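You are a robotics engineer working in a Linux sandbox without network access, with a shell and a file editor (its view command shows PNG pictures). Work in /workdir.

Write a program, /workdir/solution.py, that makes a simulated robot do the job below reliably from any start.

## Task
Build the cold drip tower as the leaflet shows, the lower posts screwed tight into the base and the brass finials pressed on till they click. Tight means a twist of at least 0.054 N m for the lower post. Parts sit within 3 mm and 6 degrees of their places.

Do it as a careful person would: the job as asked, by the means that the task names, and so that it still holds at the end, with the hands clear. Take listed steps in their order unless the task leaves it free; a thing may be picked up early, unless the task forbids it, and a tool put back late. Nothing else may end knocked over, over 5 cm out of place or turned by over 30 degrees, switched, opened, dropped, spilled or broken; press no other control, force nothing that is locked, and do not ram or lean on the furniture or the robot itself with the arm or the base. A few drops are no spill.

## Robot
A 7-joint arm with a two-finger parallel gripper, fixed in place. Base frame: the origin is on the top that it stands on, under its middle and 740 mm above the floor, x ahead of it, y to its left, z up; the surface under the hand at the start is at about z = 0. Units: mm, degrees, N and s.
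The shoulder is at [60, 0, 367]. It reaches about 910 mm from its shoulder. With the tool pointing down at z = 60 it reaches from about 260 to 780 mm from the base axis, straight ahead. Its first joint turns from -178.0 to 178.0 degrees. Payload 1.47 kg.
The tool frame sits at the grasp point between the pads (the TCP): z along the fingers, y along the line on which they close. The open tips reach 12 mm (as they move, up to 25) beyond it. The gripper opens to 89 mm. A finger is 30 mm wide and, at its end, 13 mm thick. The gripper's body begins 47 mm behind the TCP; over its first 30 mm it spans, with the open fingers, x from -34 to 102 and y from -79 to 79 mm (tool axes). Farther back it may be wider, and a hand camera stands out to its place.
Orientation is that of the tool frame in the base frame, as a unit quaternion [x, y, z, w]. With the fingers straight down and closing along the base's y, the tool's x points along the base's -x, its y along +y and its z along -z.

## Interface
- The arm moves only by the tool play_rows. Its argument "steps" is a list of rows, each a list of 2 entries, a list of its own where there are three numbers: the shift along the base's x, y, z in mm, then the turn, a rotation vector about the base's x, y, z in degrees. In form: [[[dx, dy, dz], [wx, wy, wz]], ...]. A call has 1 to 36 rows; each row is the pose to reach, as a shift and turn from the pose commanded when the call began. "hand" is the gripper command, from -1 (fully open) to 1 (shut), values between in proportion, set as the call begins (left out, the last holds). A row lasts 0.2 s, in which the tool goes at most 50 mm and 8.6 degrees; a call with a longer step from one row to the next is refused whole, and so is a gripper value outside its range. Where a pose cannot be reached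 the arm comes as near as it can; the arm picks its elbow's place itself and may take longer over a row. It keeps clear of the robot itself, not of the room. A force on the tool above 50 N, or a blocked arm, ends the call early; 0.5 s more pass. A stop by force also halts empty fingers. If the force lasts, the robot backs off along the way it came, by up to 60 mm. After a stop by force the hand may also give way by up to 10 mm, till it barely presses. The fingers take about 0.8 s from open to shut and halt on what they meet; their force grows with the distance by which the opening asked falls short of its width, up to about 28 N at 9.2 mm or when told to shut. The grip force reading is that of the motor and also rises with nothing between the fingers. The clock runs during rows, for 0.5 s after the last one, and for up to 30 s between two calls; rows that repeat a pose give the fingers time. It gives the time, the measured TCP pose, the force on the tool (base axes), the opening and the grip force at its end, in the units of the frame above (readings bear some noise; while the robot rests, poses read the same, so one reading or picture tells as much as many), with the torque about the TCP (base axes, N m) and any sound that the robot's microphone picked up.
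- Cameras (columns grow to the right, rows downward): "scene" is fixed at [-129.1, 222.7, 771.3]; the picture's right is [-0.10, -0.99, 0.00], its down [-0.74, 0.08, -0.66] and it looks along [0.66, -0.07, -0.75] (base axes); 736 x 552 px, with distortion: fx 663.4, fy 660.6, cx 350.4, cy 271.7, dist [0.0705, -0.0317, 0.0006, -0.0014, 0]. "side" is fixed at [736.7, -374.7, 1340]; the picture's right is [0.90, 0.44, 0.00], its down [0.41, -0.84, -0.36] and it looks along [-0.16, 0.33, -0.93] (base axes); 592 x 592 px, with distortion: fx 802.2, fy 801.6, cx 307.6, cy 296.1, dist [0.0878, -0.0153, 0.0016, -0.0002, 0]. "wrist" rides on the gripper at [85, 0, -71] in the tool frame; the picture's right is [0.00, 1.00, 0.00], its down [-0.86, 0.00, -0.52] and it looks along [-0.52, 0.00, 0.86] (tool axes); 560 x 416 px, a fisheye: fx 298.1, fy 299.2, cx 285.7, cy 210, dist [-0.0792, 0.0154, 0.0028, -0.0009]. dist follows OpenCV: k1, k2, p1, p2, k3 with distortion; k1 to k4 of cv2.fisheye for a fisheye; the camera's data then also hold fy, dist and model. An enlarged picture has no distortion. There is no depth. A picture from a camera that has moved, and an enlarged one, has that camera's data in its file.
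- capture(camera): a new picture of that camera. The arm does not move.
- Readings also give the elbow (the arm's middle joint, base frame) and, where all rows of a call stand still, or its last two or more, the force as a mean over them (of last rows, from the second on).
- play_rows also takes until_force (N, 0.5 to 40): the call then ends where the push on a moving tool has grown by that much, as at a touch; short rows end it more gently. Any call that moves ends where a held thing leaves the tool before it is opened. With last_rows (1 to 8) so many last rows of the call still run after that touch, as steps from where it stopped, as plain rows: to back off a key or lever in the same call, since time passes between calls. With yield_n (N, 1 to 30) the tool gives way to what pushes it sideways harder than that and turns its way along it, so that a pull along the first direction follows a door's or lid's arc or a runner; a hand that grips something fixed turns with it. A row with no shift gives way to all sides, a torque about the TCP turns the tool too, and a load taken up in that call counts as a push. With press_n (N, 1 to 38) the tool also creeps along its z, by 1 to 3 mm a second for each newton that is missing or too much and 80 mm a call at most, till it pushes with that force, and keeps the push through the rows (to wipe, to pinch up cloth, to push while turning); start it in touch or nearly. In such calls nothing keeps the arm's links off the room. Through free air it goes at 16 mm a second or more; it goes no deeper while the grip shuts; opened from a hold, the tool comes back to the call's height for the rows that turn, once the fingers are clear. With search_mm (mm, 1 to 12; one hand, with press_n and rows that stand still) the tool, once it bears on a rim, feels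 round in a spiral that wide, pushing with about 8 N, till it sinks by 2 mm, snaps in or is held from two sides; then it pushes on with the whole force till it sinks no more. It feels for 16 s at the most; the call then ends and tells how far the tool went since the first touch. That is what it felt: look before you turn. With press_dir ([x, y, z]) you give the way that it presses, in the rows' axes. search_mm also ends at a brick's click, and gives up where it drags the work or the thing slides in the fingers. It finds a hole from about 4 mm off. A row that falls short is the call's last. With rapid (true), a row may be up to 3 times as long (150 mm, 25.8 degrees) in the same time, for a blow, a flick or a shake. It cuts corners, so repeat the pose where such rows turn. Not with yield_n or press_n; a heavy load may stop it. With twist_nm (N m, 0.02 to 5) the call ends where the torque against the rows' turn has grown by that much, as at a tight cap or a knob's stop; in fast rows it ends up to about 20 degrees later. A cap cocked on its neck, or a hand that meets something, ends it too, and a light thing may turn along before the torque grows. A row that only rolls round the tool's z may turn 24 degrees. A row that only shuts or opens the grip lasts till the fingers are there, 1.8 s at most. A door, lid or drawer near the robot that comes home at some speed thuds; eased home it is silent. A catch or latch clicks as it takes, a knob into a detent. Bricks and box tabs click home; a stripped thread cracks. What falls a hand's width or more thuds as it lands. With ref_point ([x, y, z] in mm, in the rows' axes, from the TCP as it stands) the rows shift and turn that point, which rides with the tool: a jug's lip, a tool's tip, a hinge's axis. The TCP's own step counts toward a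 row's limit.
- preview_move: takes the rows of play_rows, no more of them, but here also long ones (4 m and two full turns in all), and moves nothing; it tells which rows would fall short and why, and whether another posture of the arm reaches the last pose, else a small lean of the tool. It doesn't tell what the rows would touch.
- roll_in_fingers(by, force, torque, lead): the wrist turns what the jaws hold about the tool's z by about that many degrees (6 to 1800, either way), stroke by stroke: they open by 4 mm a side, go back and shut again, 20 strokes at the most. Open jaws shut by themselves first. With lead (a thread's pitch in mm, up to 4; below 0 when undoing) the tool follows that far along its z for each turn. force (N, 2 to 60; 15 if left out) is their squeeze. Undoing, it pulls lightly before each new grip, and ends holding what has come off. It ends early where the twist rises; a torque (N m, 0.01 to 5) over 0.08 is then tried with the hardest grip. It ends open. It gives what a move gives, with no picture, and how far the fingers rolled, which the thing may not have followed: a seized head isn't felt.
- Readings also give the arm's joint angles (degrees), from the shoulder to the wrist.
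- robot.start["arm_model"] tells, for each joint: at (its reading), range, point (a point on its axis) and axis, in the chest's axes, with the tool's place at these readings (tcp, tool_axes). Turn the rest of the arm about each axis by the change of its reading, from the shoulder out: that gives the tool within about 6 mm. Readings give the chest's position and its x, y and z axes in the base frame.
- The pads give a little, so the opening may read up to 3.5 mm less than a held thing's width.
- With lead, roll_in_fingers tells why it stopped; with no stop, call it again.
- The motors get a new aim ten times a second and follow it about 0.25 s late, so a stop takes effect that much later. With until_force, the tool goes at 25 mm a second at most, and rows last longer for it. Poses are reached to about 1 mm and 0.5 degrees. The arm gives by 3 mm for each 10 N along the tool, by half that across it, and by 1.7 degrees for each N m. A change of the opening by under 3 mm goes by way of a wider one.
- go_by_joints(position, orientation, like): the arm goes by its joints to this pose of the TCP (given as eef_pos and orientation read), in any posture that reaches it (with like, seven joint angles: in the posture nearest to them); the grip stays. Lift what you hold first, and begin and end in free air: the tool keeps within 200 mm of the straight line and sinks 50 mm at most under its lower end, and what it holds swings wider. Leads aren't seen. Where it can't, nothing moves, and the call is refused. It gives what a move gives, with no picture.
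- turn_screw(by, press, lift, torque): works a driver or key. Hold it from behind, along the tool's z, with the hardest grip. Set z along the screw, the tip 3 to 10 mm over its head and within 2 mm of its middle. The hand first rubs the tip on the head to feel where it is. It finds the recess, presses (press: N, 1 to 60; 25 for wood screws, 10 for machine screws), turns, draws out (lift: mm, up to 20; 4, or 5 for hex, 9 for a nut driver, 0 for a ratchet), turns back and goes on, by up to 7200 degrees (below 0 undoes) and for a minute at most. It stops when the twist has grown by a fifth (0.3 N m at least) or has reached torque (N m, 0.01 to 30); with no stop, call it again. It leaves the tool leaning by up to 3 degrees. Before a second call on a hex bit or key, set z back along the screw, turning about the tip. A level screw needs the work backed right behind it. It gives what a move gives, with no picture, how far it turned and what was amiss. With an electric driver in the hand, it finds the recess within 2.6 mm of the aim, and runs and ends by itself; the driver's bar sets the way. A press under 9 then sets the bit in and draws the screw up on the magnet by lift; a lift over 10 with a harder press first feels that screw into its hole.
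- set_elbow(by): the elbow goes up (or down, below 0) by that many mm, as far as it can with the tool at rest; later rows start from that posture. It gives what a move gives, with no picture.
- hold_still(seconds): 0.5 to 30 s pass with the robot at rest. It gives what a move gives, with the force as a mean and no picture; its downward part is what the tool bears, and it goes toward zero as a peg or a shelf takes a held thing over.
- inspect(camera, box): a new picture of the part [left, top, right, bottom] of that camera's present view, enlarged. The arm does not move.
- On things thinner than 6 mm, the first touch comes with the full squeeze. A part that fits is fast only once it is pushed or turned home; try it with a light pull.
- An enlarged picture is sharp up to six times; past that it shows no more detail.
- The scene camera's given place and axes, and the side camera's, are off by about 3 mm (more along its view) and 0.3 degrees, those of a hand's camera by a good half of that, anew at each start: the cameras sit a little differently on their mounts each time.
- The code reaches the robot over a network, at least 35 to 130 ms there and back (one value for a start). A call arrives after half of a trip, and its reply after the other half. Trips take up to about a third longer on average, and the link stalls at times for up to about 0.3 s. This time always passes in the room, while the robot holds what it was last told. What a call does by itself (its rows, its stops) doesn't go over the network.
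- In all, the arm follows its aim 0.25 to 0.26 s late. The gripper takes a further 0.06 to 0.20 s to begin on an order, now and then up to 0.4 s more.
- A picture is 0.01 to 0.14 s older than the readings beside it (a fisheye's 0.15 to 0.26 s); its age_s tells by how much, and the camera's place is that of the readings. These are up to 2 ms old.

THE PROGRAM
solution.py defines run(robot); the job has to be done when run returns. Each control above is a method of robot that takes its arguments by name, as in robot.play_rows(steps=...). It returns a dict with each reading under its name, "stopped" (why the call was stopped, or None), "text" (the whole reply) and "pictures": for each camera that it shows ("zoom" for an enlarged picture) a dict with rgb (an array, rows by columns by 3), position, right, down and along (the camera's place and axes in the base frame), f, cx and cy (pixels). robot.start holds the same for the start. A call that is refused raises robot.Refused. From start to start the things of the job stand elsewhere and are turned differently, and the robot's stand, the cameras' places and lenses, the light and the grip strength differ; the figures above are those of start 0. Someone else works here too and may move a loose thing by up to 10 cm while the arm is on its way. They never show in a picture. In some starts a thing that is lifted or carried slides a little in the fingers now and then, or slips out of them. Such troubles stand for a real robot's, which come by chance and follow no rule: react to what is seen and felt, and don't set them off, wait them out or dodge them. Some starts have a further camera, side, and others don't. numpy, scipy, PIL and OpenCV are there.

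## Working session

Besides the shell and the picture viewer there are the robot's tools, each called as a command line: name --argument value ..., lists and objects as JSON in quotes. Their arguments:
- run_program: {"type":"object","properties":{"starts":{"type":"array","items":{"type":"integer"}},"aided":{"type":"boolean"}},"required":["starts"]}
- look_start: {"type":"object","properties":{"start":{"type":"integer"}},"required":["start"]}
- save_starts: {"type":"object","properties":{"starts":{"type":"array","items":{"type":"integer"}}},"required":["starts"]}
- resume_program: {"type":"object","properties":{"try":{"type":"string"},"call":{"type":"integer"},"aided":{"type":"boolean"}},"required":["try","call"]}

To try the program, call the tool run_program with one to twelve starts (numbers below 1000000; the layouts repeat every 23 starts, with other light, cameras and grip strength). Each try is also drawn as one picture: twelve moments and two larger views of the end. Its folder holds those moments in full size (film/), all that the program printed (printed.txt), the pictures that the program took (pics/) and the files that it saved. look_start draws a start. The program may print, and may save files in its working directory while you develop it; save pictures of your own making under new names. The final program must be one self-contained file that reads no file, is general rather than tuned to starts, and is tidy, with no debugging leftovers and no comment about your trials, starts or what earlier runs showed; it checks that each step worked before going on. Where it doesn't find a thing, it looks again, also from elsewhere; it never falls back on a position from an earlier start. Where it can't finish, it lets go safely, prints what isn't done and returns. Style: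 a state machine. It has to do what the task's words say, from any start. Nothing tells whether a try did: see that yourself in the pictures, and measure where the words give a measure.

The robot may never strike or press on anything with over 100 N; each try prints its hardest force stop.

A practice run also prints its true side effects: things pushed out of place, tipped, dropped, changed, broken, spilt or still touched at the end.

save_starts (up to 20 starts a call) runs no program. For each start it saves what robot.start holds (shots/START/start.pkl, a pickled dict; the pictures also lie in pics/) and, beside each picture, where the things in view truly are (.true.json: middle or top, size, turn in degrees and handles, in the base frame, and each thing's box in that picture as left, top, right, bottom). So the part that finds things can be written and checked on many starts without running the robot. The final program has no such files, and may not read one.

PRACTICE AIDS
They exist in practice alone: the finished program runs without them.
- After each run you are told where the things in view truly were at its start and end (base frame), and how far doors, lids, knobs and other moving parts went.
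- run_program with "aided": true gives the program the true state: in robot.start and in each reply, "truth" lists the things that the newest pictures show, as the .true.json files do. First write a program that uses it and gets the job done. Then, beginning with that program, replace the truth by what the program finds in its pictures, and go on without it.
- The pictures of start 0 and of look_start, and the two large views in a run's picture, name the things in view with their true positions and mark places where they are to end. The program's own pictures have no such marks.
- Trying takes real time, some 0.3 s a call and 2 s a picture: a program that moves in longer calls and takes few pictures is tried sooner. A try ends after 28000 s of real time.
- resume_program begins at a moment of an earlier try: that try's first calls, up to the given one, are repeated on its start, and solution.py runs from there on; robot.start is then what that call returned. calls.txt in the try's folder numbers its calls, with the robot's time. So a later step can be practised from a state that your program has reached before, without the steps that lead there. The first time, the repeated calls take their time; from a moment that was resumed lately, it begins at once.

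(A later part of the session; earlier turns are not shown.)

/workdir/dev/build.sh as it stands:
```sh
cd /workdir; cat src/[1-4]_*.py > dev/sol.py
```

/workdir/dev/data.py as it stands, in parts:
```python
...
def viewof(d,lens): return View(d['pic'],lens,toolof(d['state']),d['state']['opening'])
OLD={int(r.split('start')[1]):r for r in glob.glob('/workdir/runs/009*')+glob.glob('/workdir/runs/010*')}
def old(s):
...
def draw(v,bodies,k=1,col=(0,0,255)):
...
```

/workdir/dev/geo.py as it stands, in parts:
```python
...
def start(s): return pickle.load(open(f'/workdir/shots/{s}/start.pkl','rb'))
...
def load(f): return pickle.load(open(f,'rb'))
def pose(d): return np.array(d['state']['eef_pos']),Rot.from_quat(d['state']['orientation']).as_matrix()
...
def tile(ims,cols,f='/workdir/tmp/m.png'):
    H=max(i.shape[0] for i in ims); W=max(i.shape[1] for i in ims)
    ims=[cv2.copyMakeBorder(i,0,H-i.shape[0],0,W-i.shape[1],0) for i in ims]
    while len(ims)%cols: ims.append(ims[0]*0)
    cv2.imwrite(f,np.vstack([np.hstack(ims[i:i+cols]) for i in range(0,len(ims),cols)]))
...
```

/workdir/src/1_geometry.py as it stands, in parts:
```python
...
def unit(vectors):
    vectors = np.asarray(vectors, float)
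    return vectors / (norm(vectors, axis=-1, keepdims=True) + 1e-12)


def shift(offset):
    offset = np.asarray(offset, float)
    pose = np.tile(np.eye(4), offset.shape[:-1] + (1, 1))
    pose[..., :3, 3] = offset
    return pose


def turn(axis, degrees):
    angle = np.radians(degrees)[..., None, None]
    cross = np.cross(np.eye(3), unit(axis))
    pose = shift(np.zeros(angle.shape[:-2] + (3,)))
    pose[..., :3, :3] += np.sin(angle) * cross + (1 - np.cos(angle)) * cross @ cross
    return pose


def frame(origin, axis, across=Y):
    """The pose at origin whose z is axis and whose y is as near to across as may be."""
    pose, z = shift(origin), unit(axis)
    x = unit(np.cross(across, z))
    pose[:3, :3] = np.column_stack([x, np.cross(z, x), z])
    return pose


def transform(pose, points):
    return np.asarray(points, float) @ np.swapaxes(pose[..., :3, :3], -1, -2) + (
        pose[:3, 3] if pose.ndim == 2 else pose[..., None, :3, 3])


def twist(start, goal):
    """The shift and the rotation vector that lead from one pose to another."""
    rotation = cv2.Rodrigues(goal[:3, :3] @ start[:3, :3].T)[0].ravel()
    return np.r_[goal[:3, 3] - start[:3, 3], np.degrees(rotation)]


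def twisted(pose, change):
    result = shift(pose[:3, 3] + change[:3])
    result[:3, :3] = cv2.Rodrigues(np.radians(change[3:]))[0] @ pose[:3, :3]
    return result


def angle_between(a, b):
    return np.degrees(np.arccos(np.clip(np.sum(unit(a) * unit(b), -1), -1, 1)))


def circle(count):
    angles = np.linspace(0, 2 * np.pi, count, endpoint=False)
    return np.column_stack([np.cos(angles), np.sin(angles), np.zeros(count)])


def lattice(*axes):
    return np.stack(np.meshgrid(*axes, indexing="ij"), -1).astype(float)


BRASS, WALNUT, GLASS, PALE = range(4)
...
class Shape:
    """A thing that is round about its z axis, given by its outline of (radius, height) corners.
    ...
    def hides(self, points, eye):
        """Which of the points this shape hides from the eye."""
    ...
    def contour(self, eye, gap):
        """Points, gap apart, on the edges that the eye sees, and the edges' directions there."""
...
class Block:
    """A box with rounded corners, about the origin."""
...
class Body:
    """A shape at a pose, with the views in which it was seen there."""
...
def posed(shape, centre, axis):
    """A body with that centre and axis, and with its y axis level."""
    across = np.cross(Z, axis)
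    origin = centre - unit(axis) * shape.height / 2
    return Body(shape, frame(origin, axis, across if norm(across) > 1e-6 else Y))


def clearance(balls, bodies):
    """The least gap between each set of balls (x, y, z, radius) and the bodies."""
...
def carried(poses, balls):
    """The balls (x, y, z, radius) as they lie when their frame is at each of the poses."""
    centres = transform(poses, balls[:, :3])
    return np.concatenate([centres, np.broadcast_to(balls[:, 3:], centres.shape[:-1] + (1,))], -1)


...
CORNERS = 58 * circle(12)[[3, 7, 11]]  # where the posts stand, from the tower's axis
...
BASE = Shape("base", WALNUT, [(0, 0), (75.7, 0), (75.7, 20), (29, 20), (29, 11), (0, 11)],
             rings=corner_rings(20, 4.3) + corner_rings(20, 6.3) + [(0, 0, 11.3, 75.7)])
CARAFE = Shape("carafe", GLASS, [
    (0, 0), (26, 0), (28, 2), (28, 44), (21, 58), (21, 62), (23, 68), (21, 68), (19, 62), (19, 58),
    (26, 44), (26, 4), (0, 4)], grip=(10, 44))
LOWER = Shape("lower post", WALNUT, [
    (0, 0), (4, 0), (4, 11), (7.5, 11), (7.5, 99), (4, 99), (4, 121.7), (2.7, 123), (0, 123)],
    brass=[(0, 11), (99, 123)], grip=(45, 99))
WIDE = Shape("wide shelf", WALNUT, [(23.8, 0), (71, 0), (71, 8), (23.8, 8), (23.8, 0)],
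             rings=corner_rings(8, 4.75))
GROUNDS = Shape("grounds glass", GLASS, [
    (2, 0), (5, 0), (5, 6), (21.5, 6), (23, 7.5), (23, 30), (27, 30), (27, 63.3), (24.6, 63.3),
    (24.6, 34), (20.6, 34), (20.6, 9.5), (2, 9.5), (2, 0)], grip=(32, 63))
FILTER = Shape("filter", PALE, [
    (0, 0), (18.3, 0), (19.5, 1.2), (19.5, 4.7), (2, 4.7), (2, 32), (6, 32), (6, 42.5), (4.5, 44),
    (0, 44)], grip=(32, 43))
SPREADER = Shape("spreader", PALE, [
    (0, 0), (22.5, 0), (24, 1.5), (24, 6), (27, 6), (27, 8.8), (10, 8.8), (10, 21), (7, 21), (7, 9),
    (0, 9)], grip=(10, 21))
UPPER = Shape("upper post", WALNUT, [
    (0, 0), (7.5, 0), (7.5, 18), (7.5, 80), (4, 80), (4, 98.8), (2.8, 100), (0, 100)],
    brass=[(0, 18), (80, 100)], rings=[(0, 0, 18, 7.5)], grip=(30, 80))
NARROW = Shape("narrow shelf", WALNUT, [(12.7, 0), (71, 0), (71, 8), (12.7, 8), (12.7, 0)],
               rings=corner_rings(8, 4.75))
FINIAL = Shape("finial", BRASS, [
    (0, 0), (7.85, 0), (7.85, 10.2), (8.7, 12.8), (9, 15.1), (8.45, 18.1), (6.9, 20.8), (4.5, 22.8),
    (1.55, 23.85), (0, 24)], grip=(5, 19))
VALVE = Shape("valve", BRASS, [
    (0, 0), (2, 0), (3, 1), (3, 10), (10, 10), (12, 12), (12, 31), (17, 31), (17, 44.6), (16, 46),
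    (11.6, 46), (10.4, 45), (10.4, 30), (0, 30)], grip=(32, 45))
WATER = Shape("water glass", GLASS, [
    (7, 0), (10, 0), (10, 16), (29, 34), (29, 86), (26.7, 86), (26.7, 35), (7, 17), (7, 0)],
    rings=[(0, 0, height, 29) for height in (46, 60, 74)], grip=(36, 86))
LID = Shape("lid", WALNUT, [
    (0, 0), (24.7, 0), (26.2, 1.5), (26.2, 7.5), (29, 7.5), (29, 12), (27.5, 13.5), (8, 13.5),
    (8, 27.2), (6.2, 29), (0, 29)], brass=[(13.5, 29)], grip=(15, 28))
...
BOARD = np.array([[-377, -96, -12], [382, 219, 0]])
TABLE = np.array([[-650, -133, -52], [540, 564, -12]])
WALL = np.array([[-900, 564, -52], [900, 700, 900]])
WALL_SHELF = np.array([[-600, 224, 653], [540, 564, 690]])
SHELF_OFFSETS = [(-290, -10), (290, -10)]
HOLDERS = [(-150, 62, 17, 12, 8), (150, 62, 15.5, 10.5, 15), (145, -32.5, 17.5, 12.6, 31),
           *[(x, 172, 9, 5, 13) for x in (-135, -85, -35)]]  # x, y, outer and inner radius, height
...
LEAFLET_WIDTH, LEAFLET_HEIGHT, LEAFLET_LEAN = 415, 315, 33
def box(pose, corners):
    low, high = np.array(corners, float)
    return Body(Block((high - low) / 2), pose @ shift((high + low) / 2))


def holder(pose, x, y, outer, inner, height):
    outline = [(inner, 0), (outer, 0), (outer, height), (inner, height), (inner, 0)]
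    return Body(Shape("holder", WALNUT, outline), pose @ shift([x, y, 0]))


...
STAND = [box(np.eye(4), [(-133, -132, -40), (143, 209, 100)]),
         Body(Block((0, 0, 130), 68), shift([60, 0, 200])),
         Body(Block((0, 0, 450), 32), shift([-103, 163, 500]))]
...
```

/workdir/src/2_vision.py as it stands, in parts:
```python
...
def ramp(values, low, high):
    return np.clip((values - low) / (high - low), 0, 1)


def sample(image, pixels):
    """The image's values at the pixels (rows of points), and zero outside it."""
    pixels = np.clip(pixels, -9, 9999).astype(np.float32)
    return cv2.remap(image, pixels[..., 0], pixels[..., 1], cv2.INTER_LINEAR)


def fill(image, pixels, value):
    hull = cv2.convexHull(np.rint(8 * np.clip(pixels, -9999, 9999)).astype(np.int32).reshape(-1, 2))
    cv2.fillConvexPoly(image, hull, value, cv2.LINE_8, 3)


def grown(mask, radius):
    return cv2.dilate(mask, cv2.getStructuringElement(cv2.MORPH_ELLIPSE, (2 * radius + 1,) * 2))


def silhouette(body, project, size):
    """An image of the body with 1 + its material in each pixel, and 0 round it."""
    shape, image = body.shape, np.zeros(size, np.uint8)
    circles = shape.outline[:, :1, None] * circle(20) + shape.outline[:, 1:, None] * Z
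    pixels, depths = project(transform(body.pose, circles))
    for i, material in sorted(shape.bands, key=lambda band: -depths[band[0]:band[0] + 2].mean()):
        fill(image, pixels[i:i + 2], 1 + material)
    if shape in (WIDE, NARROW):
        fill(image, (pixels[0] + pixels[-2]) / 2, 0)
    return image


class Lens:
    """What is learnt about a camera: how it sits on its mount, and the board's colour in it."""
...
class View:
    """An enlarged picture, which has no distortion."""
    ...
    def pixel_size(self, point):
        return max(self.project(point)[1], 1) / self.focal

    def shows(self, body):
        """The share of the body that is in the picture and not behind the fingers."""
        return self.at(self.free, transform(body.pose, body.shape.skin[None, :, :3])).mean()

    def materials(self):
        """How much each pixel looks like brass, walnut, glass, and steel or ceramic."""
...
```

View /workdir/tmp/m.png

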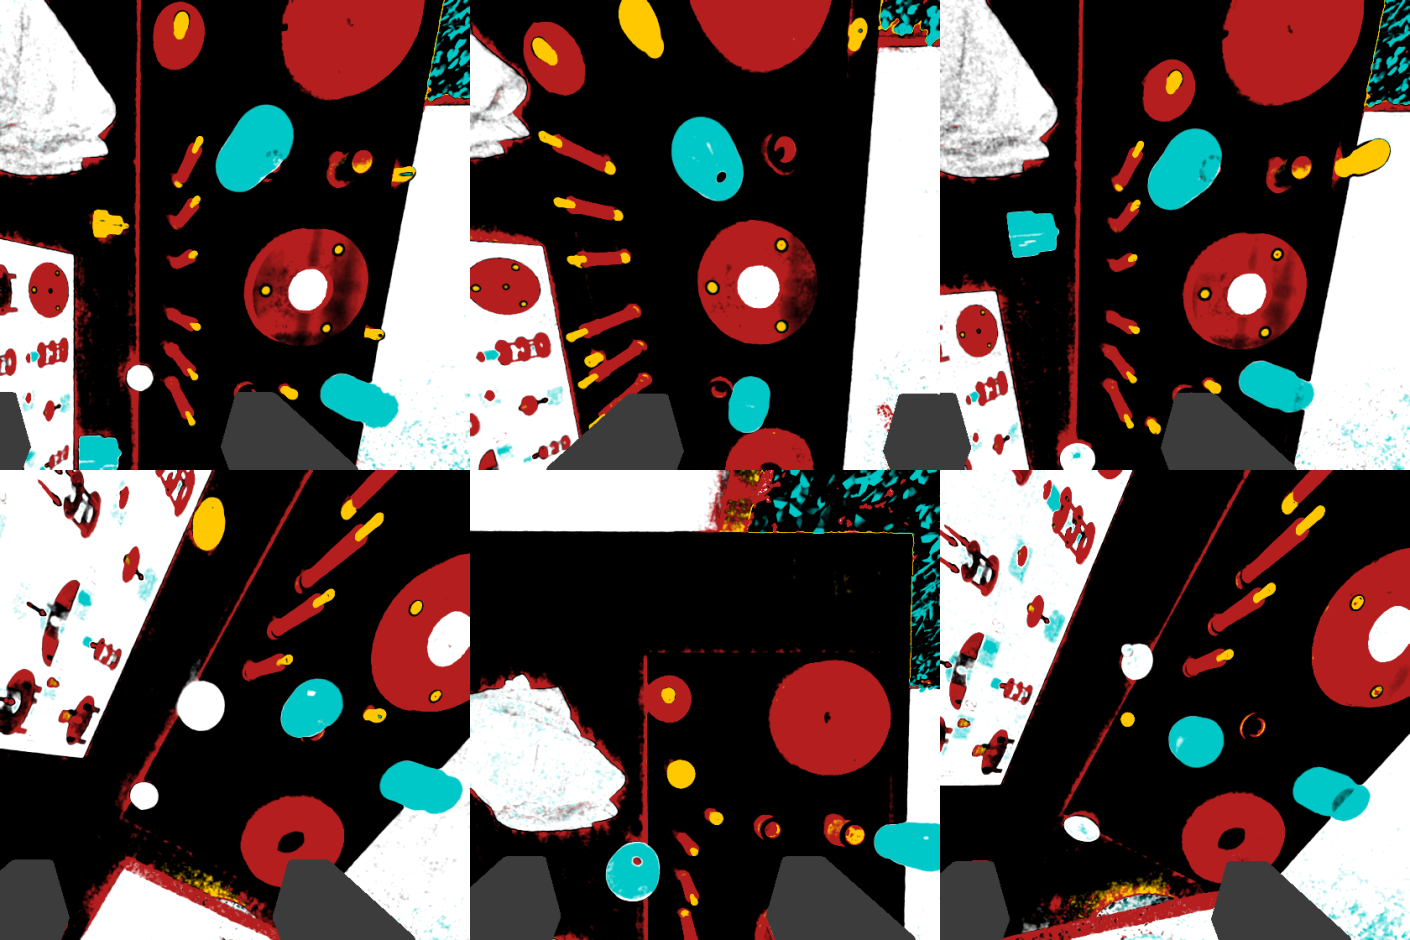

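```bash
cd /workdir; cat >> src/2_vision.py <<'E'
Edges = namedtuple("Edges", "points slopes offsets strengths pixel")


def find_edges(view, body, others, reach):
    """The picture's strongest edges across each visible point of the body's contour.

    offsets are in pixels; slopes tell how many pixels the contour moves as its point moves.
    """
    camera, eye, pixel = view.camera, view.eye, view.pixel_size(body.centre)
    points, directions = body.shape.contour(body.local(eye), 5 * pixel)
    points, directions = transform(body.pose, points), directions @ body.pose[:3, :3].T
    seen = view.at(view.free, points[None])[0] > 0.99
    sight = unit(body.centre - eye)
    for other in others:
        in_line = norm(np.cross(other.centre - eye, sight)) < other.shape.size + body.shape.size
        if in_line and other is not body and getattr(other.shape, "material", GLASS) != GLASS:
            seen &= ~other.shape.hides(other.local(points - 0.5 * sight), other.local(eye))
    if seen.sum() < 12:
        return None
    points, directions = points[seen], directions[seen]
    pixels, depths = view.project(points)
    along = unit(view.project(points + 0.1 * directions)[0] - pixels)
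    across = along[:, ::-1] * [1, -1]
    slopes = np.c_[view.focal * across, -np.sum(across * (pixels - view.middle), 1)] / depths[:, None]
    steps = np.arange(-int(reach / pixel) - 4, int(reach / pixel) + 5)
    lines = pixels[:, None] + steps[:, None] * across[:, None]
    profile = sum(sample(view.image, lines + aside * along[:, None]) for aside in (-1.5, 0, 1.5)) / 3
    change = norm(profile[:, 2:] - profile[:, :-2], axis=2)
    before, peak, after = change[:, :-2], change[:, 1:-1], change[:, 2:]
    contrast = np.where((peak > before) & (peak >= after), peak, 0) / (profile[:, 2:-2].mean(2) + 25)
    offsets = steps[2:-2] + np.clip(0.5 * (before - after) / np.minimum(before - 2 * peak + after, -1e-6), -1, 1)
    best = np.argsort(-contrast, 1)[:, :6]
    contrast, offsets = np.take_along_axis(contrast, best, 1), np.take_along_axis(offsets, best, 1)
    return Edges(points, slopes @ camera[:3, :3].T, offsets, contrast ** 2 / (contrast ** 2 + 0.06 ** 2), pixel)


def edge_score(body, views, others=()):
    """The share of the body's contour that lies on edges of the pictures."""
    shares, counts = [0], [1e-9]
    for edges in filter(None, (find_edges(view, body, others, 1) for view in views)):
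        slack = np.hypot(0.9, 0.3 / edges.pixel)
        shares.append(np.max(edges.strengths * np.exp(-0.5 * (edges.offsets / slack) ** 2), 1).mean())
        counts.append(len(edges.points) * edges.pixel)
    return np.average(shares, weights=counts)


def fit(body, views, spread, others=(), reaches=(3, 1.5, 0.8), axes=None, lens=None):
    """Moves the body till its contour lies on the pictures' edges.

    spread is how far it may be off, along and about the axes (its own, if none are given).
    With a lens, that camera's place on its mount is fitted along with the body.
    """
    axes = (body.pose if axes is None else axes)[:3, :3]
    stiffness = 1 / np.r_[spread, [2, 2, 2, 0.2, 0.2, 0.2] if lens else [1e-4] * 6] ** 2
    total = np.r_[np.zeros(6), twist(np.eye(4), lens.mount) if lens else np.zeros(6)]
    for reach in reaches:
        found = []
        for view in views:
            edges = find_edges(view, body, others, 1.5 * reach)
            if edges:
                columns = [sign * np.c_[edges.slopes @ base,
                                        np.radians(np.cross(edges.points - pivot, edges.slopes)) @ base]
                           for sign, pivot, base in ((1, body.centre, axes), (-1, view.eye, view.camera[:3, :3]))]
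                trust = min(1, 40 / len(edges.points)) / (0.35 ** 2 + (0.2 / edges.pixel) ** 2)
                found.append((edges, np.hstack(columns), trust))
        change = np.zeros(12)
        for k in range(8):
            matrix, pull = np.diag(stiffness), -stiffness * total
            for edges, slopes, trust in found:
                width = max(0.7, 0.5 * 0.85 ** k * reach / edges.pixel)
                votes = edges.strengths * np.exp(-0.5 * ((edges.offsets - (slopes @ change)[:, None]) / width) ** 2)
                weights = trust / (votes.sum(1) + 0.15)
                matrix = matrix + slopes.T @ (slopes * (weights * votes.sum(1))[:, None])
                pull = pull + slopes.T @ (weights * np.sum(votes * edges.offsets, 1))
            change = np.linalg.solve(matrix, pull)
        total += change
        middle = shift(body.shape.height / 2 * Z)
        body.pose = twisted(body.pose @ middle, np.r_[axes @ change[:3], axes @ change[3:6]]) @ inv(middle)
        if lens:
            lens.mount = twisted(np.eye(4), total[6:])


def align_holes(body, views):
    """Turns a base or shelf about its axis till its three holes lie on those in the pictures."""
    eye = views[0].eye
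    if body.shape is not BASE and body.local(eye)[2] < 0:
        body.pose = body.pose @ shift(body.shape.height * Z) @ turn(Y, 180)
    patch = np.concatenate([circle(8) * radius for radius in (2, 5, 7)])
    poses = body.pose @ turn(Z, np.arange(-60, 60, 1.5))
    points = transform(poses, (body.shape.holes[:3, None] + patch).reshape(-1, 3))
    unrest = 0
    for view in views:
        shades = np.log(view.at(view.image, points) + 10).reshape(len(poses), 3, -1, 3)
        visible = view.at(view.free, points).reshape(len(poses), 3, -1).min(2) > 0.99
        unrest = unrest + np.sum(np.minimum(shades.std(2).sum(2), 1) * visible, 1)
    body.pose = poses[np.argmax(unrest)]


def leaning_axes(axis, lean, count):
    """Directions all round the axis, leaning from it by that angle."""
    across = np.eye(3)[np.argmin(np.abs(axis))]
    spokes = circle(count) @ frame(0 * Z, axis, across)[:3, :3].T
    return list(np.cos(np.radians(lean)) * axis + np.sin(np.radians(lean)) * spokes)


ALL_AXES = [Z, -Z] + [axis for lean in range(18, 180, 18)
                      for axis in leaning_axes(Z, lean, 2 + int(16 * np.sin(np.radians(lean))))]
Match = namedtuple("Match", "score body")


class Finder:
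    """Looks for parts in several views at once, by the colours that no known thing accounts for."""

    FAIR, GOOD = 0.5, 0.72

    def __init__(self, views, scene, known):
        self.views, self.scene, self.known = views, scene, []
        self.evidence = [view.materials() for view in views]
        self.valid = [cv2.merge([view.free] * 3 + [view.free * scene.wood_mask(view)]) for view in views]
        for body in scene.inlays + list(known):
            self.account_for(body)

    def account_for(self, body):
        self.known.append(body)
        for view, evidence, valid in zip(self.views, self.evidence, self.valid):
            if view.shows(body) > 0:
                margin = 1 + int(1.5 / view.pixel_size(body.centre))
                covered = grown(silhouette(body, view.project, view.size), margin) > 0
                in_front = evidence[covered]
                in_front[:, body.shape.materials] = 0
                valid[covered] *= in_front

    def seeds(self, shape, region, count):
        """The places in the region where most of the shape's materials gather in all views."""
        step = np.clip(shape.radius / 2.5, 4, 10)
        grid = lattice(*[np.arange(low, high, step) for low, high in np.transpose(region)])
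        points = transform(self.scene.base.pose, grid.reshape(len(grid), -1, 3))
        votes, seen = 0, 0
        for view, evidence, valid in zip(self.views, self.evidence, self.valid):
            votes = votes + view.at((evidence * valid)[..., shape.materials].max(2), points)
            seen = seen + view.at(np.maximum(valid[..., shape.material], 0.5 * view.free), points)
        share = ramp(votes / np.maximum(seen, 1.8), 0.5, 0.9).ravel()
        points = points.reshape(-1, 3)
        lit = np.flatnonzero(share)
        share[lit] *= clearance(np.c_[points[lit], 0 * lit][:, None], self.scene.fixtures) > 1
        blur = np.array([shape.radius, shape.radius, shape.height / 2]) / step / 1.8
        share = ndimage.gaussian_filter(share.reshape(grid.shape[:3]), blur, mode="constant").ravel()
        for _ in range(count):
            best = np.argmax(share)
            if share[best] < 0.1:
                break
            yield points[best]
            share[norm((points - points[best]) * [1, 1, 0.4], axis=1) < 1.3 * shape.radius + 12] = 0

    def sweep(self, shape, centre, axes, reach):
        """For each axis, the body within reach of the centre whose silhouettes suit the colours best."""
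        scale = min(shape.size / 20, shape.radius / 4)
        half, play = int(1.35 * shape.size / scale) + 3, int(1.5 * reach / scale) + 1
        offsets = lattice(*[np.linspace(-reach, reach, 13)] * 3).reshape(169, 13, 3)
        windows = []
        for view, evidence, valid in zip(self.views, self.evidence, self.valid):
            if view.shows(posed(shape, centre, Z)) > 0.3:
                middle, zoom = view.project(centre)[0], view.pixel_size(centre) / scale
                span = np.arange(-half - play, half + play + 1)
                pixels = lattice(span, span)[..., ::-1] / zoom + middle
                patch = (0.3 + (sample(evidence, pixels) - 0.3) * sample(valid, pixels))[..., shape.materials]
                windows.append((view, middle, zoom, np.dstack([patch, patch.max(2)]),
                                (view.project(centre + offsets)[0] - middle) * zoom + play))
        matches = []
        for axis in axes:
            body, scores = posed(shape, centre, axis), np.zeros(offsets.shape[:2])
            for view, middle, zoom, patch, places in windows:
                def project(points):
                    pixels, depths = view.project(points)
                    return (pixels - middle) * zoom + half, depths

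                labels = silhouette(body, project, (2 * half + 1,) * 2)
                rim = (grown(labels, 3) > 0) & (labels == 0)
                kernel = np.dstack([(labels == 1 + m) / np.count_nonzero(labels) for m in shape.materials]
                                   + [rim / -max(1, rim.sum())])
                scores += sample(cv2.matchTemplate(patch, kernel.astype("f"), cv2.TM_CCORR), places)
            best = centre + offsets.reshape(-1, 3)[np.argmax(scores)]
            matches.append(Match(scores.max() / max(1, len(windows)), posed(shape, best, axis)))
        return sorted(matches, key=lambda match: -match.score)

    def colour_score(self, body):
        """How much more of the body's materials there is inside its silhouettes than round them."""
        shape, sums = body.shape, np.zeros(5)
        for view, evidence, valid in zip(self.views, self.evidence, self.valid):
            if view.shows(body) > 0:
                pixel = view.pixel_size(body.centre)
                labels = silhouette(body, view.project, view.size)
                inside = np.nonzero(labels)
                own = (*inside, labels[inside] - 1)
                rim = grown(labels, 1 + int(3.5 / pixel)) > 0
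                rim = (*np.nonzero(rim & (grown(labels, int(1 / pixel)) == 0)), shape.material)
                sums += pixel ** 2 * np.array([evidence[own] @ valid[own], valid[own].sum(), len(own[0]),
                                               evidence[rim] @ valid[rim], valid[rim].sum()])
        return sums[0] / max(sums[1], 0.5 * sums[2], 1) - sums[3] / max(sums[4], 1)

    def judge(self, body):
        body.views = [view for view in self.views if view.shows(body) > 0.3]
        gap = clearance(carried(body.pose, body.shape.skin), self.scene.fixtures + self.known)
        score = 0.4 * self.colour_score(body) + 0.6 * edge_score(body, body.views, self.known)
        return Match(score - 0.03 * max(0, -gap - 2) - 0.05 * (gap > 8), body)

    def refine(self, body, leeway):
        """The body set exactly, with its axis turned by about leeway at most, and its score."""
        shape = body.shape
        for lean in (9, 5) if leeway > 5 else ():
            axes = [body.axis] + leaning_axes(body.axis, lean, 6)
            body = self.sweep(shape, body.centre, axes, shape.size / 5)[0].body
        body = self.sweep(shape, body.centre, [body.axis], max(4, shape.size / 8))[0].body
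        views = [view for view in self.views if view.shows(body) > 0.3]
        if len(shape.holes) and views:
            fit(body, views, [4, 4, 4, leeway, leeway, 1], self.known, (4, 2))
            align_holes(body, views)
        fit(body, views, [4, 4, 4, leeway, leeway, 3], self.known)
        return self.judge(body)

    def match(self, shape, seed):
        """The best pose of the shape near the seed. Upright is the likeliest."""
        rough = self.sweep(shape, seed, [Z], 0.7 * shape.size)[0]
        upright = self.refine(rough.body, 0.1)
        matches = [Match(upright.score + 0.03, upright.body), self.refine(upright.body, 5)]
        if upright.score < self.GOOD:
            tried = []
            for score, body in self.sweep(shape, seed, ALL_AXES, 0.7 * shape.size):
                if score > 0.3 and len(tried) < 4 and all(angle_between(body.axis, a) > 40 for a in tried):
                    tried.append(body.axis)
                    matches.append(self.refine(body, 10))
        return max(matches, key=lambda match: match.score)

    def find(self, shapes, region):
        """As many of the shapes as can be found in the region, which is measured from the base."""
        wanted, found = Counter(shapes), []
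        for group in ((WIDE, NARROW), (WATER, CARAFE, GROUNDS), (LID,), (LOWER, UPPER),
                      (SPREADER, FILTER), (VALVE,), (FINIAL,)):
            count = sum(wanted[shape] for shape in group)
            matches = [self.match(shape, seed) for shape in group if wanted[shape]
                       for seed in self.seeds(shape, region, count + 2)]
            for score, body in sorted(matches, key=lambda match: -match.score):
                if wanted[body.shape] and score > self.FAIR and self.judge(body).score > self.FAIR:
                    wanted[body.shape] -= 1
                    found.append(body)
                    self.account_for(body)
        return found


def find_board(views):
    """The base's rough pose, from the row of three dark discs on the pale board, and its score."""
    step, origin = 6, np.array([-400.0, -1000.0, 30.0])
    ground = origin + step * lattice(range(270), range(334), [0])[:, :, 0]
    total, count = 0, 1e-6
    for view in views:
        red, green, blue = cv2.split(view.at(view.image, ground) + 3)
        wooden = ramp(red / blue, 1.15, 1.3) * (red > green) * view.at(view.free, ground)
        usual = np.sum(green * wooden) / (wooden.sum() + 1)
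        total, count = total + wooden * np.log(green / (usual + 1)), count + wooden
    shade = (total / np.maximum(count, 1)).astype("f")
    places = step * lattice(range(-74, 75), range(-74, 75), [0])[:, :, 0]
    best = Match(-1, None)
    for angle in range(-180, 180, 2):
        local = (places @ turn(Z, angle)[:3, :3])[..., :2]
        board = np.all((local > BOARD[0, :2]) & (local < [BOARD[1, 0], 150]), -1)
        discs = np.min([norm(local - at, axis=-1) for at in [(0, 0)] + SHELF_OFFSETS], 0) < 73
        kernel = (board & ~discs) / np.sum(board & ~discs) - discs / discs.sum()
        scores = cv2.filter2D(shade, -1, kernel.astype("f"), borderType=cv2.BORDER_CONSTANT)
        if scores.max() > best.score:
            foot = ground.reshape(-1, 3)[np.argmax(scores)] - 18 * Z
            best = Match(scores.max(), Body(BASE, shift(foot) @ turn(Z, angle)))
    return best


def board_colour(views, base):
    points = transform(base.pose, lattice(*[np.linspace(*span, 50) for span in BOARD.T[:2]], [0])[:, :, 0])
    return np.median(np.concatenate([v.at(v.image, points)[v.at(v.free, points) > 0.99] for v in views]), 0)


def find_leaflet(views, base):
    """The pose of the middle of the leaflet's lower edge: x along that edge, z up the sheet."""
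    papers = [view.materials()[..., PALE].copy() for view in views]
    best = np.array([-170.0, 290, 0])
    for reach, inset in ((np.array([120, 70, 20]), 14), (np.array([24, 14, 4]), 6), (np.array([6, 4, 1]), 2.5)):
        trials = best + reach * lattice(*[np.linspace(-1, 1, 11)] * 3).reshape(-1, 3)
        poses = (base.pose @ shift(trials * [1, 1, 0] + TABLE[1, 2] * Z) @ turn(Z, trials[:, 2])
                 @ turn(X, -LEAFLET_LEAN))
        score = 0
        for sign in (1, -1):
            half, low = LEAFLET_WIDTH / 2 - sign * inset, sign * inset
            border = np.r_[np.linspace([-half, 0, low], [half, 0, low], 30),
                           lattice([-half, half], [0], np.linspace(low, 150, 8)).reshape(-1, 3)]
            points = transform(poses, border)
            score = score + sign * sum(view.at(paper, points).sum(1) for view, paper in zip(views, papers))
        best = trials[np.argmax(score)]
    return poses[np.argmax(score)]


def find_cloth(views, base, leaflet):
    """Balls that fill the heap of pale cloth on the table."""
    step = 6
    ground = lattice(np.arange(BOARD[0, 0], TABLE[1, 0], step), np.arange(BOARD[0, 1], TABLE[1, 1], step),
                     [TABLE[1, 2] + 4])[:, :, 0]
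    points = transform(base.pose, ground)
    pale, seen = 0, 1e-6
    for view in views:
        pale = pale + view.at(view.materials()[..., [GLASS, PALE]].sum(2), points)
        seen = seen + view.at(view.free, points)
    beside = np.abs(transform(inv(leaflet), points)[..., 0]) > LEAFLET_WIDTH / 2 + 30
    cloth = beside & (pale / seen > 0.7) & (ground[..., 1] > BOARD[1, 1])
    depth = step * ndimage.distance_transform_edt(cloth | beside & (seen < 0.5) & (ground[..., 1] > 330))
    wide = ndimage.binary_propagation(depth > 45, mask=depth > 16)
    depth, balls = depth * (wide & cloth), []
    while depth.max() > 0:
        radius, centre = depth.max(), points.reshape(-1, 3)[np.argmax(depth)]
        balls.append(Body(Block((0, 0, 0), radius), shift(centre + radius / 4 * Z)))
        depth[norm(points - centre, axis=-1) + depth < radius + 14] = 0
    return balls


class Scene:
    """What is known about the table: the fixed things, the loose parts and the tower so far."""

    def __init__(self, base):
        self.base, self.loose, self.placed = base, [], {}
        self.furnish(base.pose @ shift([-170, 265, -12]) @ turn(X, -LEAFLET_LEAN), [])

    def furnish(self, leaflet, cloth):
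        at = self.base.pose
        self.leaflet = box(leaflet, [(-LEAFLET_WIDTH / 2, 0, 0), (LEAFLET_WIDTH / 2, 60, LEAFLET_HEIGHT)])
        self.cloth = cloth
        self.room = [box(at, corners) for corners in (BOARD, TABLE, WALL, WALL_SHELF)] + STAND
        self.fixtures = [self.base, self.leaflet, *self.room, *cloth, *[holder(at, *h) for h in HOLDERS]]
        self.inlays = [self.base, holder(at @ shift(10.5 * Z), 0, 0, 29, 0, 0.5, PALE),
                       *[holder(at @ shift(19.5 * Z), x, y, 6.3, 4.3, 0.5, BRASS) for x, y, _ in CORNERS]]

    def parts(self, *left_out):
        return [body for body in self.loose + list(self.placed.values()) if body not in left_out]

    def obstacles(self, *left_out):
        return self.fixtures + self.parts(*left_out)

    def wood_mask(self, view):
        """1 where the view has bare wood behind the parts, so that pale ones stand out."""
        signs = lattice([-1, 1], [-1, 1], [-1, 1]).reshape(-1, 3)
        table, pale = np.zeros(view.size, np.uint8), np.zeros(view.size, np.uint8)
        for block in [self.room[1], self.leaflet, STAND[0], *self.cloth]:
            half = block.shape.half + block.shape.rounding * 0.8
            corners = transform(block.pose, signs * half)
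            lines = np.linspace(corners[:, None], corners[None], 24).reshape(-1, 3)
            pixels, depths = view.project(lines)
            if np.any(depths > 60):
                fill(table if block is self.room[1] else pale, pixels[depths > 60], 1)
        return 1 - grown(np.maximum(1 - table, pale), 3)


E
python3 - <<'E'
s=open('/workdir/src/1_geometry.py').read()
s=s.replace("def holder(pose, x, y, outer, inner, height):","def holder(pose, x, y, outer, inner, height, material=WALNUT):").replace('Shape("holder", WALNUT, outline)','Shape("holder", material, outline)')
open('/workdir/src/1_geometry.py','w').write(s)
E
sh dev/build.sh; cat > tmp/v2.py <<'E'
import sys; sys.path.insert(0,'dev')
from data import *
def pinhole(c):
    K=np.array([[c['f'],0,c['cx']],[0,c['fy'],c['cy']],[0,0,1]]); K2=K.copy(); K2[1,1]=c['f']
    return dict(c,rgb=cv2.undistort(c['rgb'],K,np.array(c['dist']),None,K2))
for s in range(23):
    d=start(s); t=time.time(); m=find_board([View(pinhole(d['pictures']['scene']),Lens())]); a=np.degrees(np.arctan2(m.body.pose[1,0],m.body.pose[0,0]))
    print(s,'%.2f'%m.score,a.round(),(m.body.pose[:3,3]@turn(Z,0 if a>-20 else -45)[:3,:3]),'%.1f'%(time.time()-t),end=' | ' if s%2==0 else '\n')
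print()
for s in sorted(OLD):
    V,B,T=old(s); base=Body(BASE,B); t=time.time(); L=find_leaflet(V,base); C=find_cloth(V,base,L); l=inv(B)@L
    m=find_board([viewof(load(OLD[s]+'/first.pkl'),Lens())])
    print(s,l[:3,3],np.degrees(np.arctan2(l[1,0],l[0,0])).round(1),len(C),'%.1f'%(time.time()-t),'%.2f'%m.score,twist(B,m.body.pose))
E
python3 tmp/v2.py
```

```text
0 0.72 0.0 [524.  20.  12.] 4.5 | 1 0.63 -44.0 [530.33  15.56  12.  ] 4.4
2 0.65 0.0 [530.   8.  12.] 4.3 | 3 0.67 0.0 [530.   2.  12.] 4.8
4 0.75 0.0 [530.  14.  12.] 4.1 | 5 0.63 0.0 [536.  14.  12.] 4.4
6 0.66 -44.0 [526.09  11.31  12.  ] 4.4 | 7 0.61 -44.0 [534.57  11.31  12.  ] 4.3
8 0.63 -44.0 [551.54  11.31  12.  ] 4.4 | 9 0.65 -44.0 [530.33  15.56  12.  ] 4.7
10 0.70 0.0 [530.  14.  12.] 4.4 | 11 0.65 -44.0 [543.06  11.31  12.  ] 4.4
12 0.64 0.0 [536.  14.  12.] 4.7 | 13 0.50 -44.0 [547.3   15.56  12.  ] 3.9
14 0.59 -44.0 [547.3   24.04  12.  ] 3.9 | 15 0.68 0.0 [536.  20.  12.] 4.3
16 0.66 0.0 [536.   8.  12.] 4.3 | 17 0.65 -44.0 [526.09  11.31  12.  ] 4.7
18 0.61 0.0 [554.  14.  12.] 4.5 | 19 0.66 -44.0 [526.09  11.31  12.  ] 4.7
20 0.49 -2.0 [524.  32.  12.] 4.9 | 21 0.59 0.0 [548.  26.  12.] 4.5
22 0.61 -44.0 [530.33  24.04  12.  ] 5.0 | 
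0 [-149.6  281.6  -12. ] -6.4 12 6.3 0.65 [ 2. -7.  0.  0.  0.  0.]
1 [-141.2  310.4  -12. ] 6.8 20 6.2 0.52 [ 7.31  8.99  0.    0.    0.   -1.  ]
2 [-119.6  308.   -12. ] 0.4 8 6.6 0.61 [-4. -7.  0.  0.  0.  0.]
3 [-198.8  306.8  -12. ] -0.6 16 5.7 0.61 [ 2. -1.  0.  0.  0.  0.]
4 [-154.4  322.8  -12. ] -2.6 17 5.8 0.65 [ 2. -1.  0.  0.  0.  0.]
5 [-98.  278.8 -12. ] 9.2 0 7.0 0.56 [ 2. -1.  0.  0.  0.  0.]
6 [-180.8  321.6  -12. ] 1.0 11 5.8 0.60 [ 7.31  8.99  0.    0.    0.   -1.  ]
7 [-234.8  292.8  -12. ] -5.8 14 6.0 0.55 [ 7.31  8.99  0.    0.    0.   -1.  ]
8 [-165.2  297.2  -12. ] -4.0 13 5.8 0.59 [ 7.31  8.99  0.    0.    0.   -1.  ]
9 [-208.4  313.2  -12. ] 5.0 9 6.0 0.49 [ 7.31 14.99  0.    0.    0.   -1.  ]
10 [-233.6  311.2  -12. ] 1.2 14 6.3 0.65 [ 2. -1.  0.  0.  0.  0.]
11 [-286.4  320.4  -12. ] -2.4 12 6.2 0.60 [ 7.31  8.99  0.    0.    0.   -1.  ]
12 [-209.6  311.6  -12. ] 8.6 12 5.2 0.63 [ 2. -1.  0.  0.  0.  0.]
17 [-257.6  283.6  -12. ] 4.2 8 5.4 0.57 [ 7.31  8.99  0.    0.    0.   -1.  ]
20 [-218.   322.8  -12. ] -10.2 13 5.0 0.62 [-4. -1.  0.  0.  0.  0.]
21 [-228.8  306.4  -12. ] -8.2 12 5.8 0.63 [ 2. -1.  0.  0.  0.  0.]
```

```bash
cd /workdir; cat > tmp/v3.py <<'E'
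import sys; sys.path.insert(0,'dev')
from data import *
def pinhole(c):
    K=np.array([[c['f'],0,c['cx']],[0,c['fy'],c['cy']],[0,0,1]]); K2=K.copy(); K2[1,1]=c['f']
    return dict(c,rgb=cv2.undistort(c['rgb'],K,np.array(c['dist']),None,K2))
ims=[]
for s in (5,11,8,21):
    V,B,T=old(s); base=Body(BASE,B); L=find_leaflet(V,base); C=find_cloth(V,base,L); d=start(s)
    for v in (View(pinhole(d['pictures']['scene']),Lens()),V[4],V[5]):
        im=draw(v,[]); w,h=LEAFLET_WIDTH/2,LEAFLET_HEIGHT
        P=np.concatenate([np.linspace(a,b,40) for a,b in (([-w,0,h],[-w,0,0]),([-w,0,0],[w,0,0]),([w,0,0],[w,0,h]),([w,0,h],[-w,0,h]))])
        for u,z in zip(*v.project(transform(L,P))):
            if z>30: cv2.circle(im,tuple(u.round().astype(int).tolist()),2,(0,0,255),-1)
        for c in C:
            u,z=v.project(c.centre); cv2.circle(im,tuple(u.round().astype(int).tolist()),int(c.shape.rounding*v.focal/z),(255,0,0),1)
        ims.append(cv2.resize(im,None,fx=400/im.shape[0],fy=400/im.shape[0],interpolation=cv2.INTER_AREA))
tile(ims,3)
E
python3 tmp/v3.py
```

```text
(no output)
```

View /workdir/tmp/m.png

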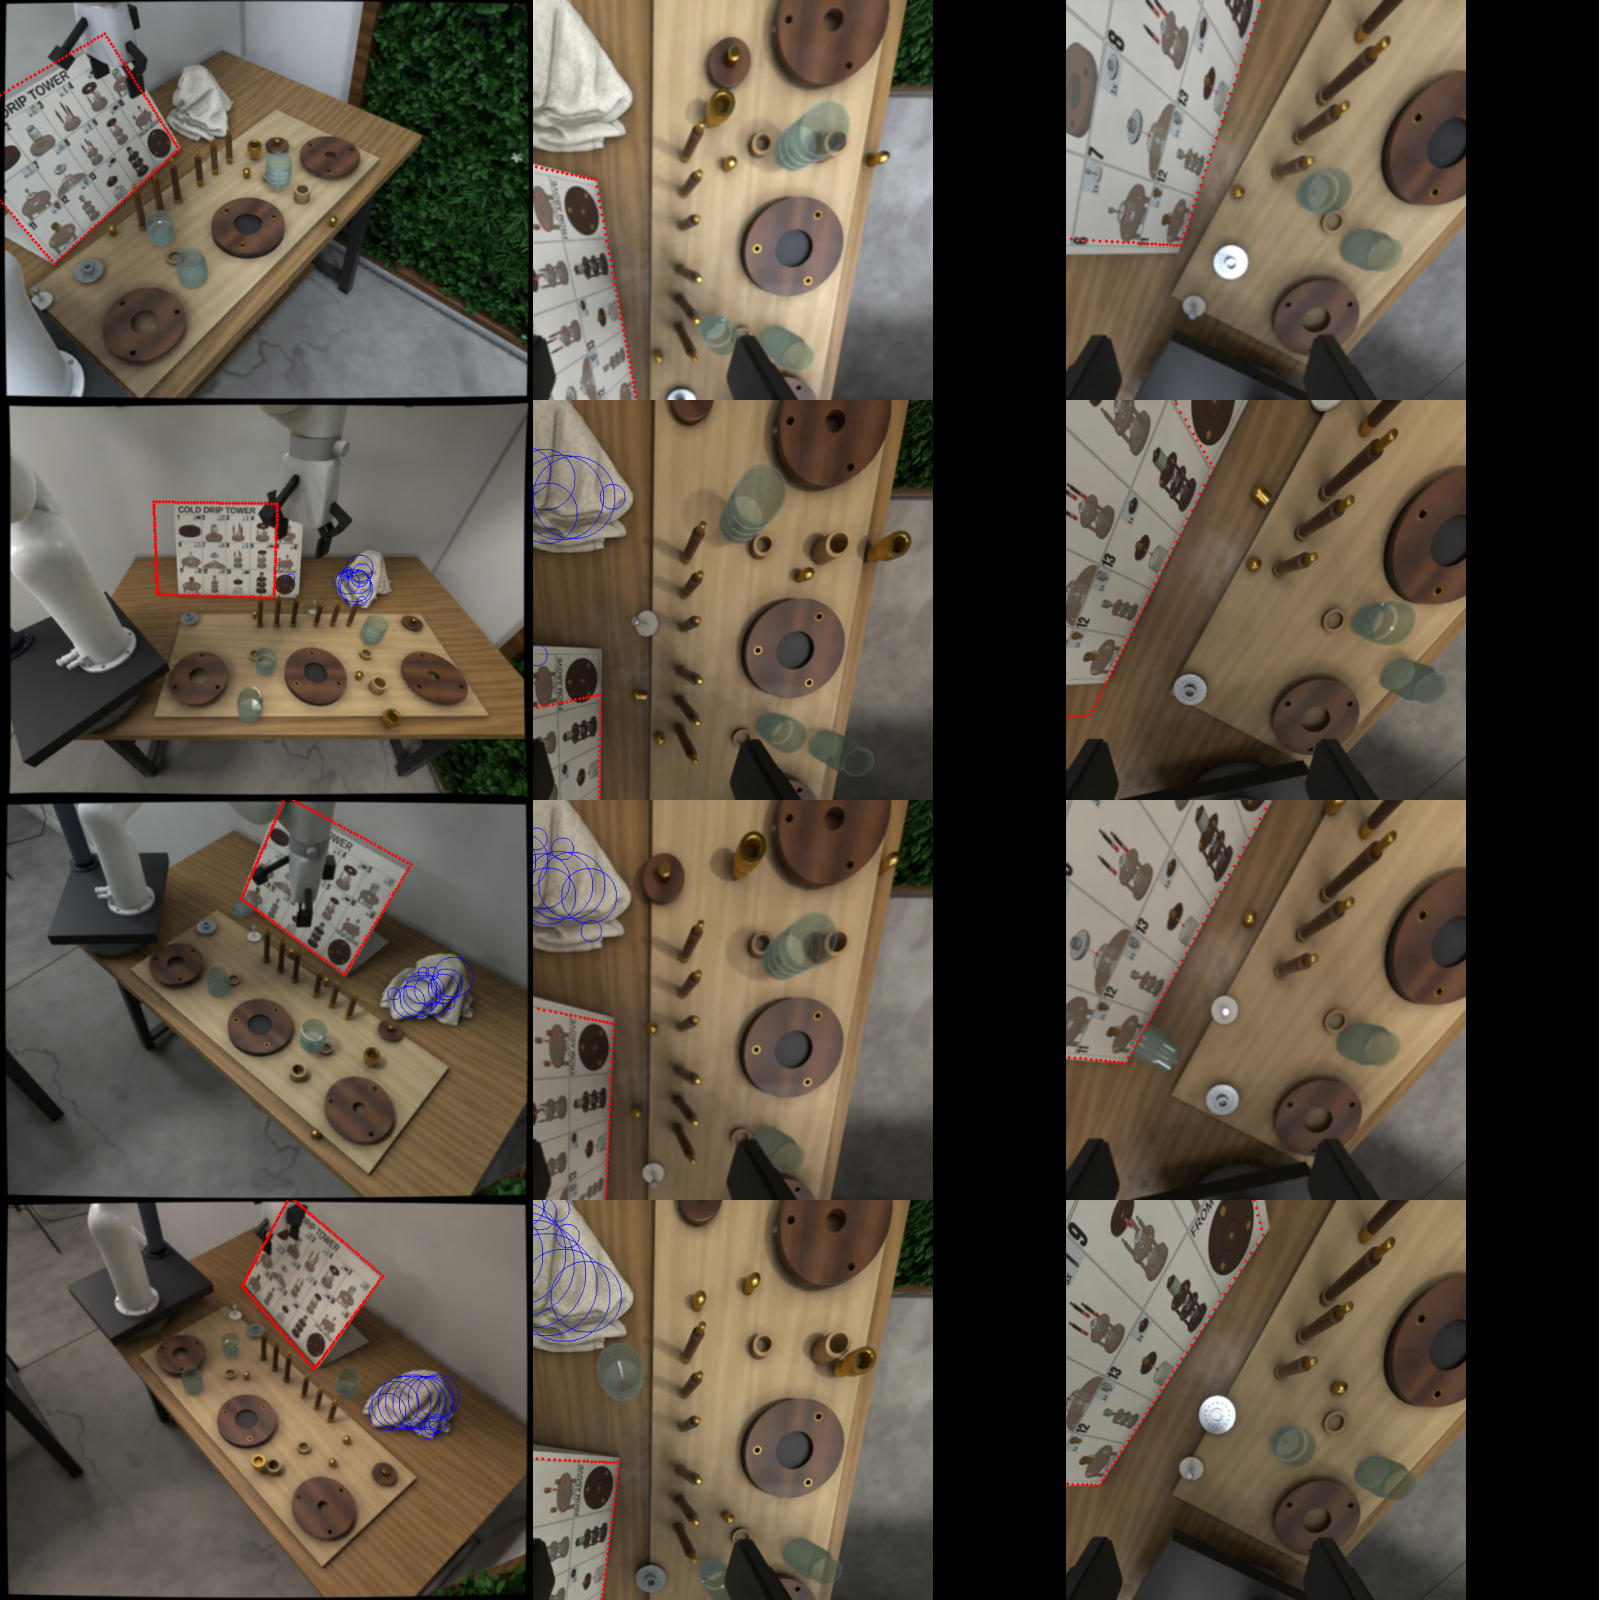

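```bash
cd /workdir; cat > tmp/v4.py <<'E'
import sys; sys.path.insert(0,'dev')
from data import *
from scipy.optimize import minimize
def pinhole(c):
    K=np.array([[c['f'],0,c['cx']],[0,c['fy'],c['cy']],[0,0,1]]); K2=K.copy(); K2[1,1]=c['f']
    return dict(c,rgb=cv2.undistort(c['rgb'],K,np.array(c['dist']),None,K2))
for s in (5,8,21,2,12,20):
    V,B,T=old(s); base=Body(BASE,B); L=find_leaflet(V,base); d=start(s); l=inv(B)@L
    for c in ('scene','side'):
        v=View(pinhole(d['pictures'][c]),Lens()); v.lens.board_colour=board_colour([v],base); V.append(v)
    def warm(v): 
        a=np.log((v.image+3)/(v.lens.board_colour+3)); return (a[...,0]-a[...,1]).astype('f'),(a[...,1]-a[...,2]).astype('f')
    Ps=[cv2.GaussianBlur(ramp(-warm(v)[0]-.5*warm(v)[1],.08,.18)*v.free,(0,0),1.5) for v in V]
    def f(x):
        T=B@shift([x[0],x[1],-12+x[2]])@turn(Z,x[3]/4)@turn(X,-x[4]/3); sc=0
        for sg in(1,-1):
            h,lo=x[5]/2-3*sg,3*sg; P=transform(T,np.r_[np.linspace([-h,0,lo],[h,0,lo],60),lattice([-h,h],[0],np.linspace(lo,220,30)).reshape(-1,3)])
            sc+=sg*sum(v.at(p,P[None]).sum() for v,p in zip(V,Ps))
        return -sc
    x0=np.array([l[0,3],l[1,3],0,4*np.degrees(np.arctan2(l[1,0],l[0,0])),99,428])
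    r=minimize(f,x0,method='Powell',options=dict(direc=np.eye(6)*3)); r=minimize(f,r.x,method='Nelder-Mead',options=dict(initial_simplex=r.x+np.r_[np.zeros((1,6)),4*np.eye(6)]))
    u,w=warm(V[3]); P=transform(B,[[[220,300,20],[200,320,30],[250,330,40],[400,280,-12],[330,250,-12]]])
    print(s,r.x/[1,1,1,4,3,1],round(r.fun),round(f(x0)),V[3].at(u,P),V[3].at(w,P))
E
python3 tmp/v4.py
```

```text
5 [-102.92  277.37    3.68    9.01   30.32  424.43] -285 -221 [[-0.08 -0.09 -0.09  0.11  0.11]] [[-0.15 -0.14 -0.15  0.14  0.16]]
8 [-158.62  295.35    3.24   -4.02   27.83  421.54] -273 -208 [[-0.1  -0.1  -0.11  0.1   0.1 ]] [[-0.14 -0.14 -0.16  0.16  0.19]]
21 [-224.24  304.04    5.67   -8.22   37.83  427.21] -261 -185 [[-0.11 -0.11 -0.12  0.1   0.1 ]] [[-0.14 -0.14 -0.14  0.18  0.19]]
2 [-124.44  306.51    5.55    0.18   32.2   423.2 ] -299 -233 [[-0.1  -0.1  -0.11  0.11  0.11]] [[-0.14 -0.13 -0.16  0.17  0.19]]
12 [-205.77  309.96    6.28    8.34   30.18  421.91] -244 -192 [[-0.1  -0.09 -0.1   0.09  0.1 ]] [[-0.15 -0.14 -0.16  0.15  0.16]]
20 [-222.02  320.93    6.7   -10.29   34.21  427.86] -251 -203 [[-0.11 -0.11 -0.11  0.11  0.1 ]] [[-0.16 -0.16 -0.17  0.17  0.16]]
```

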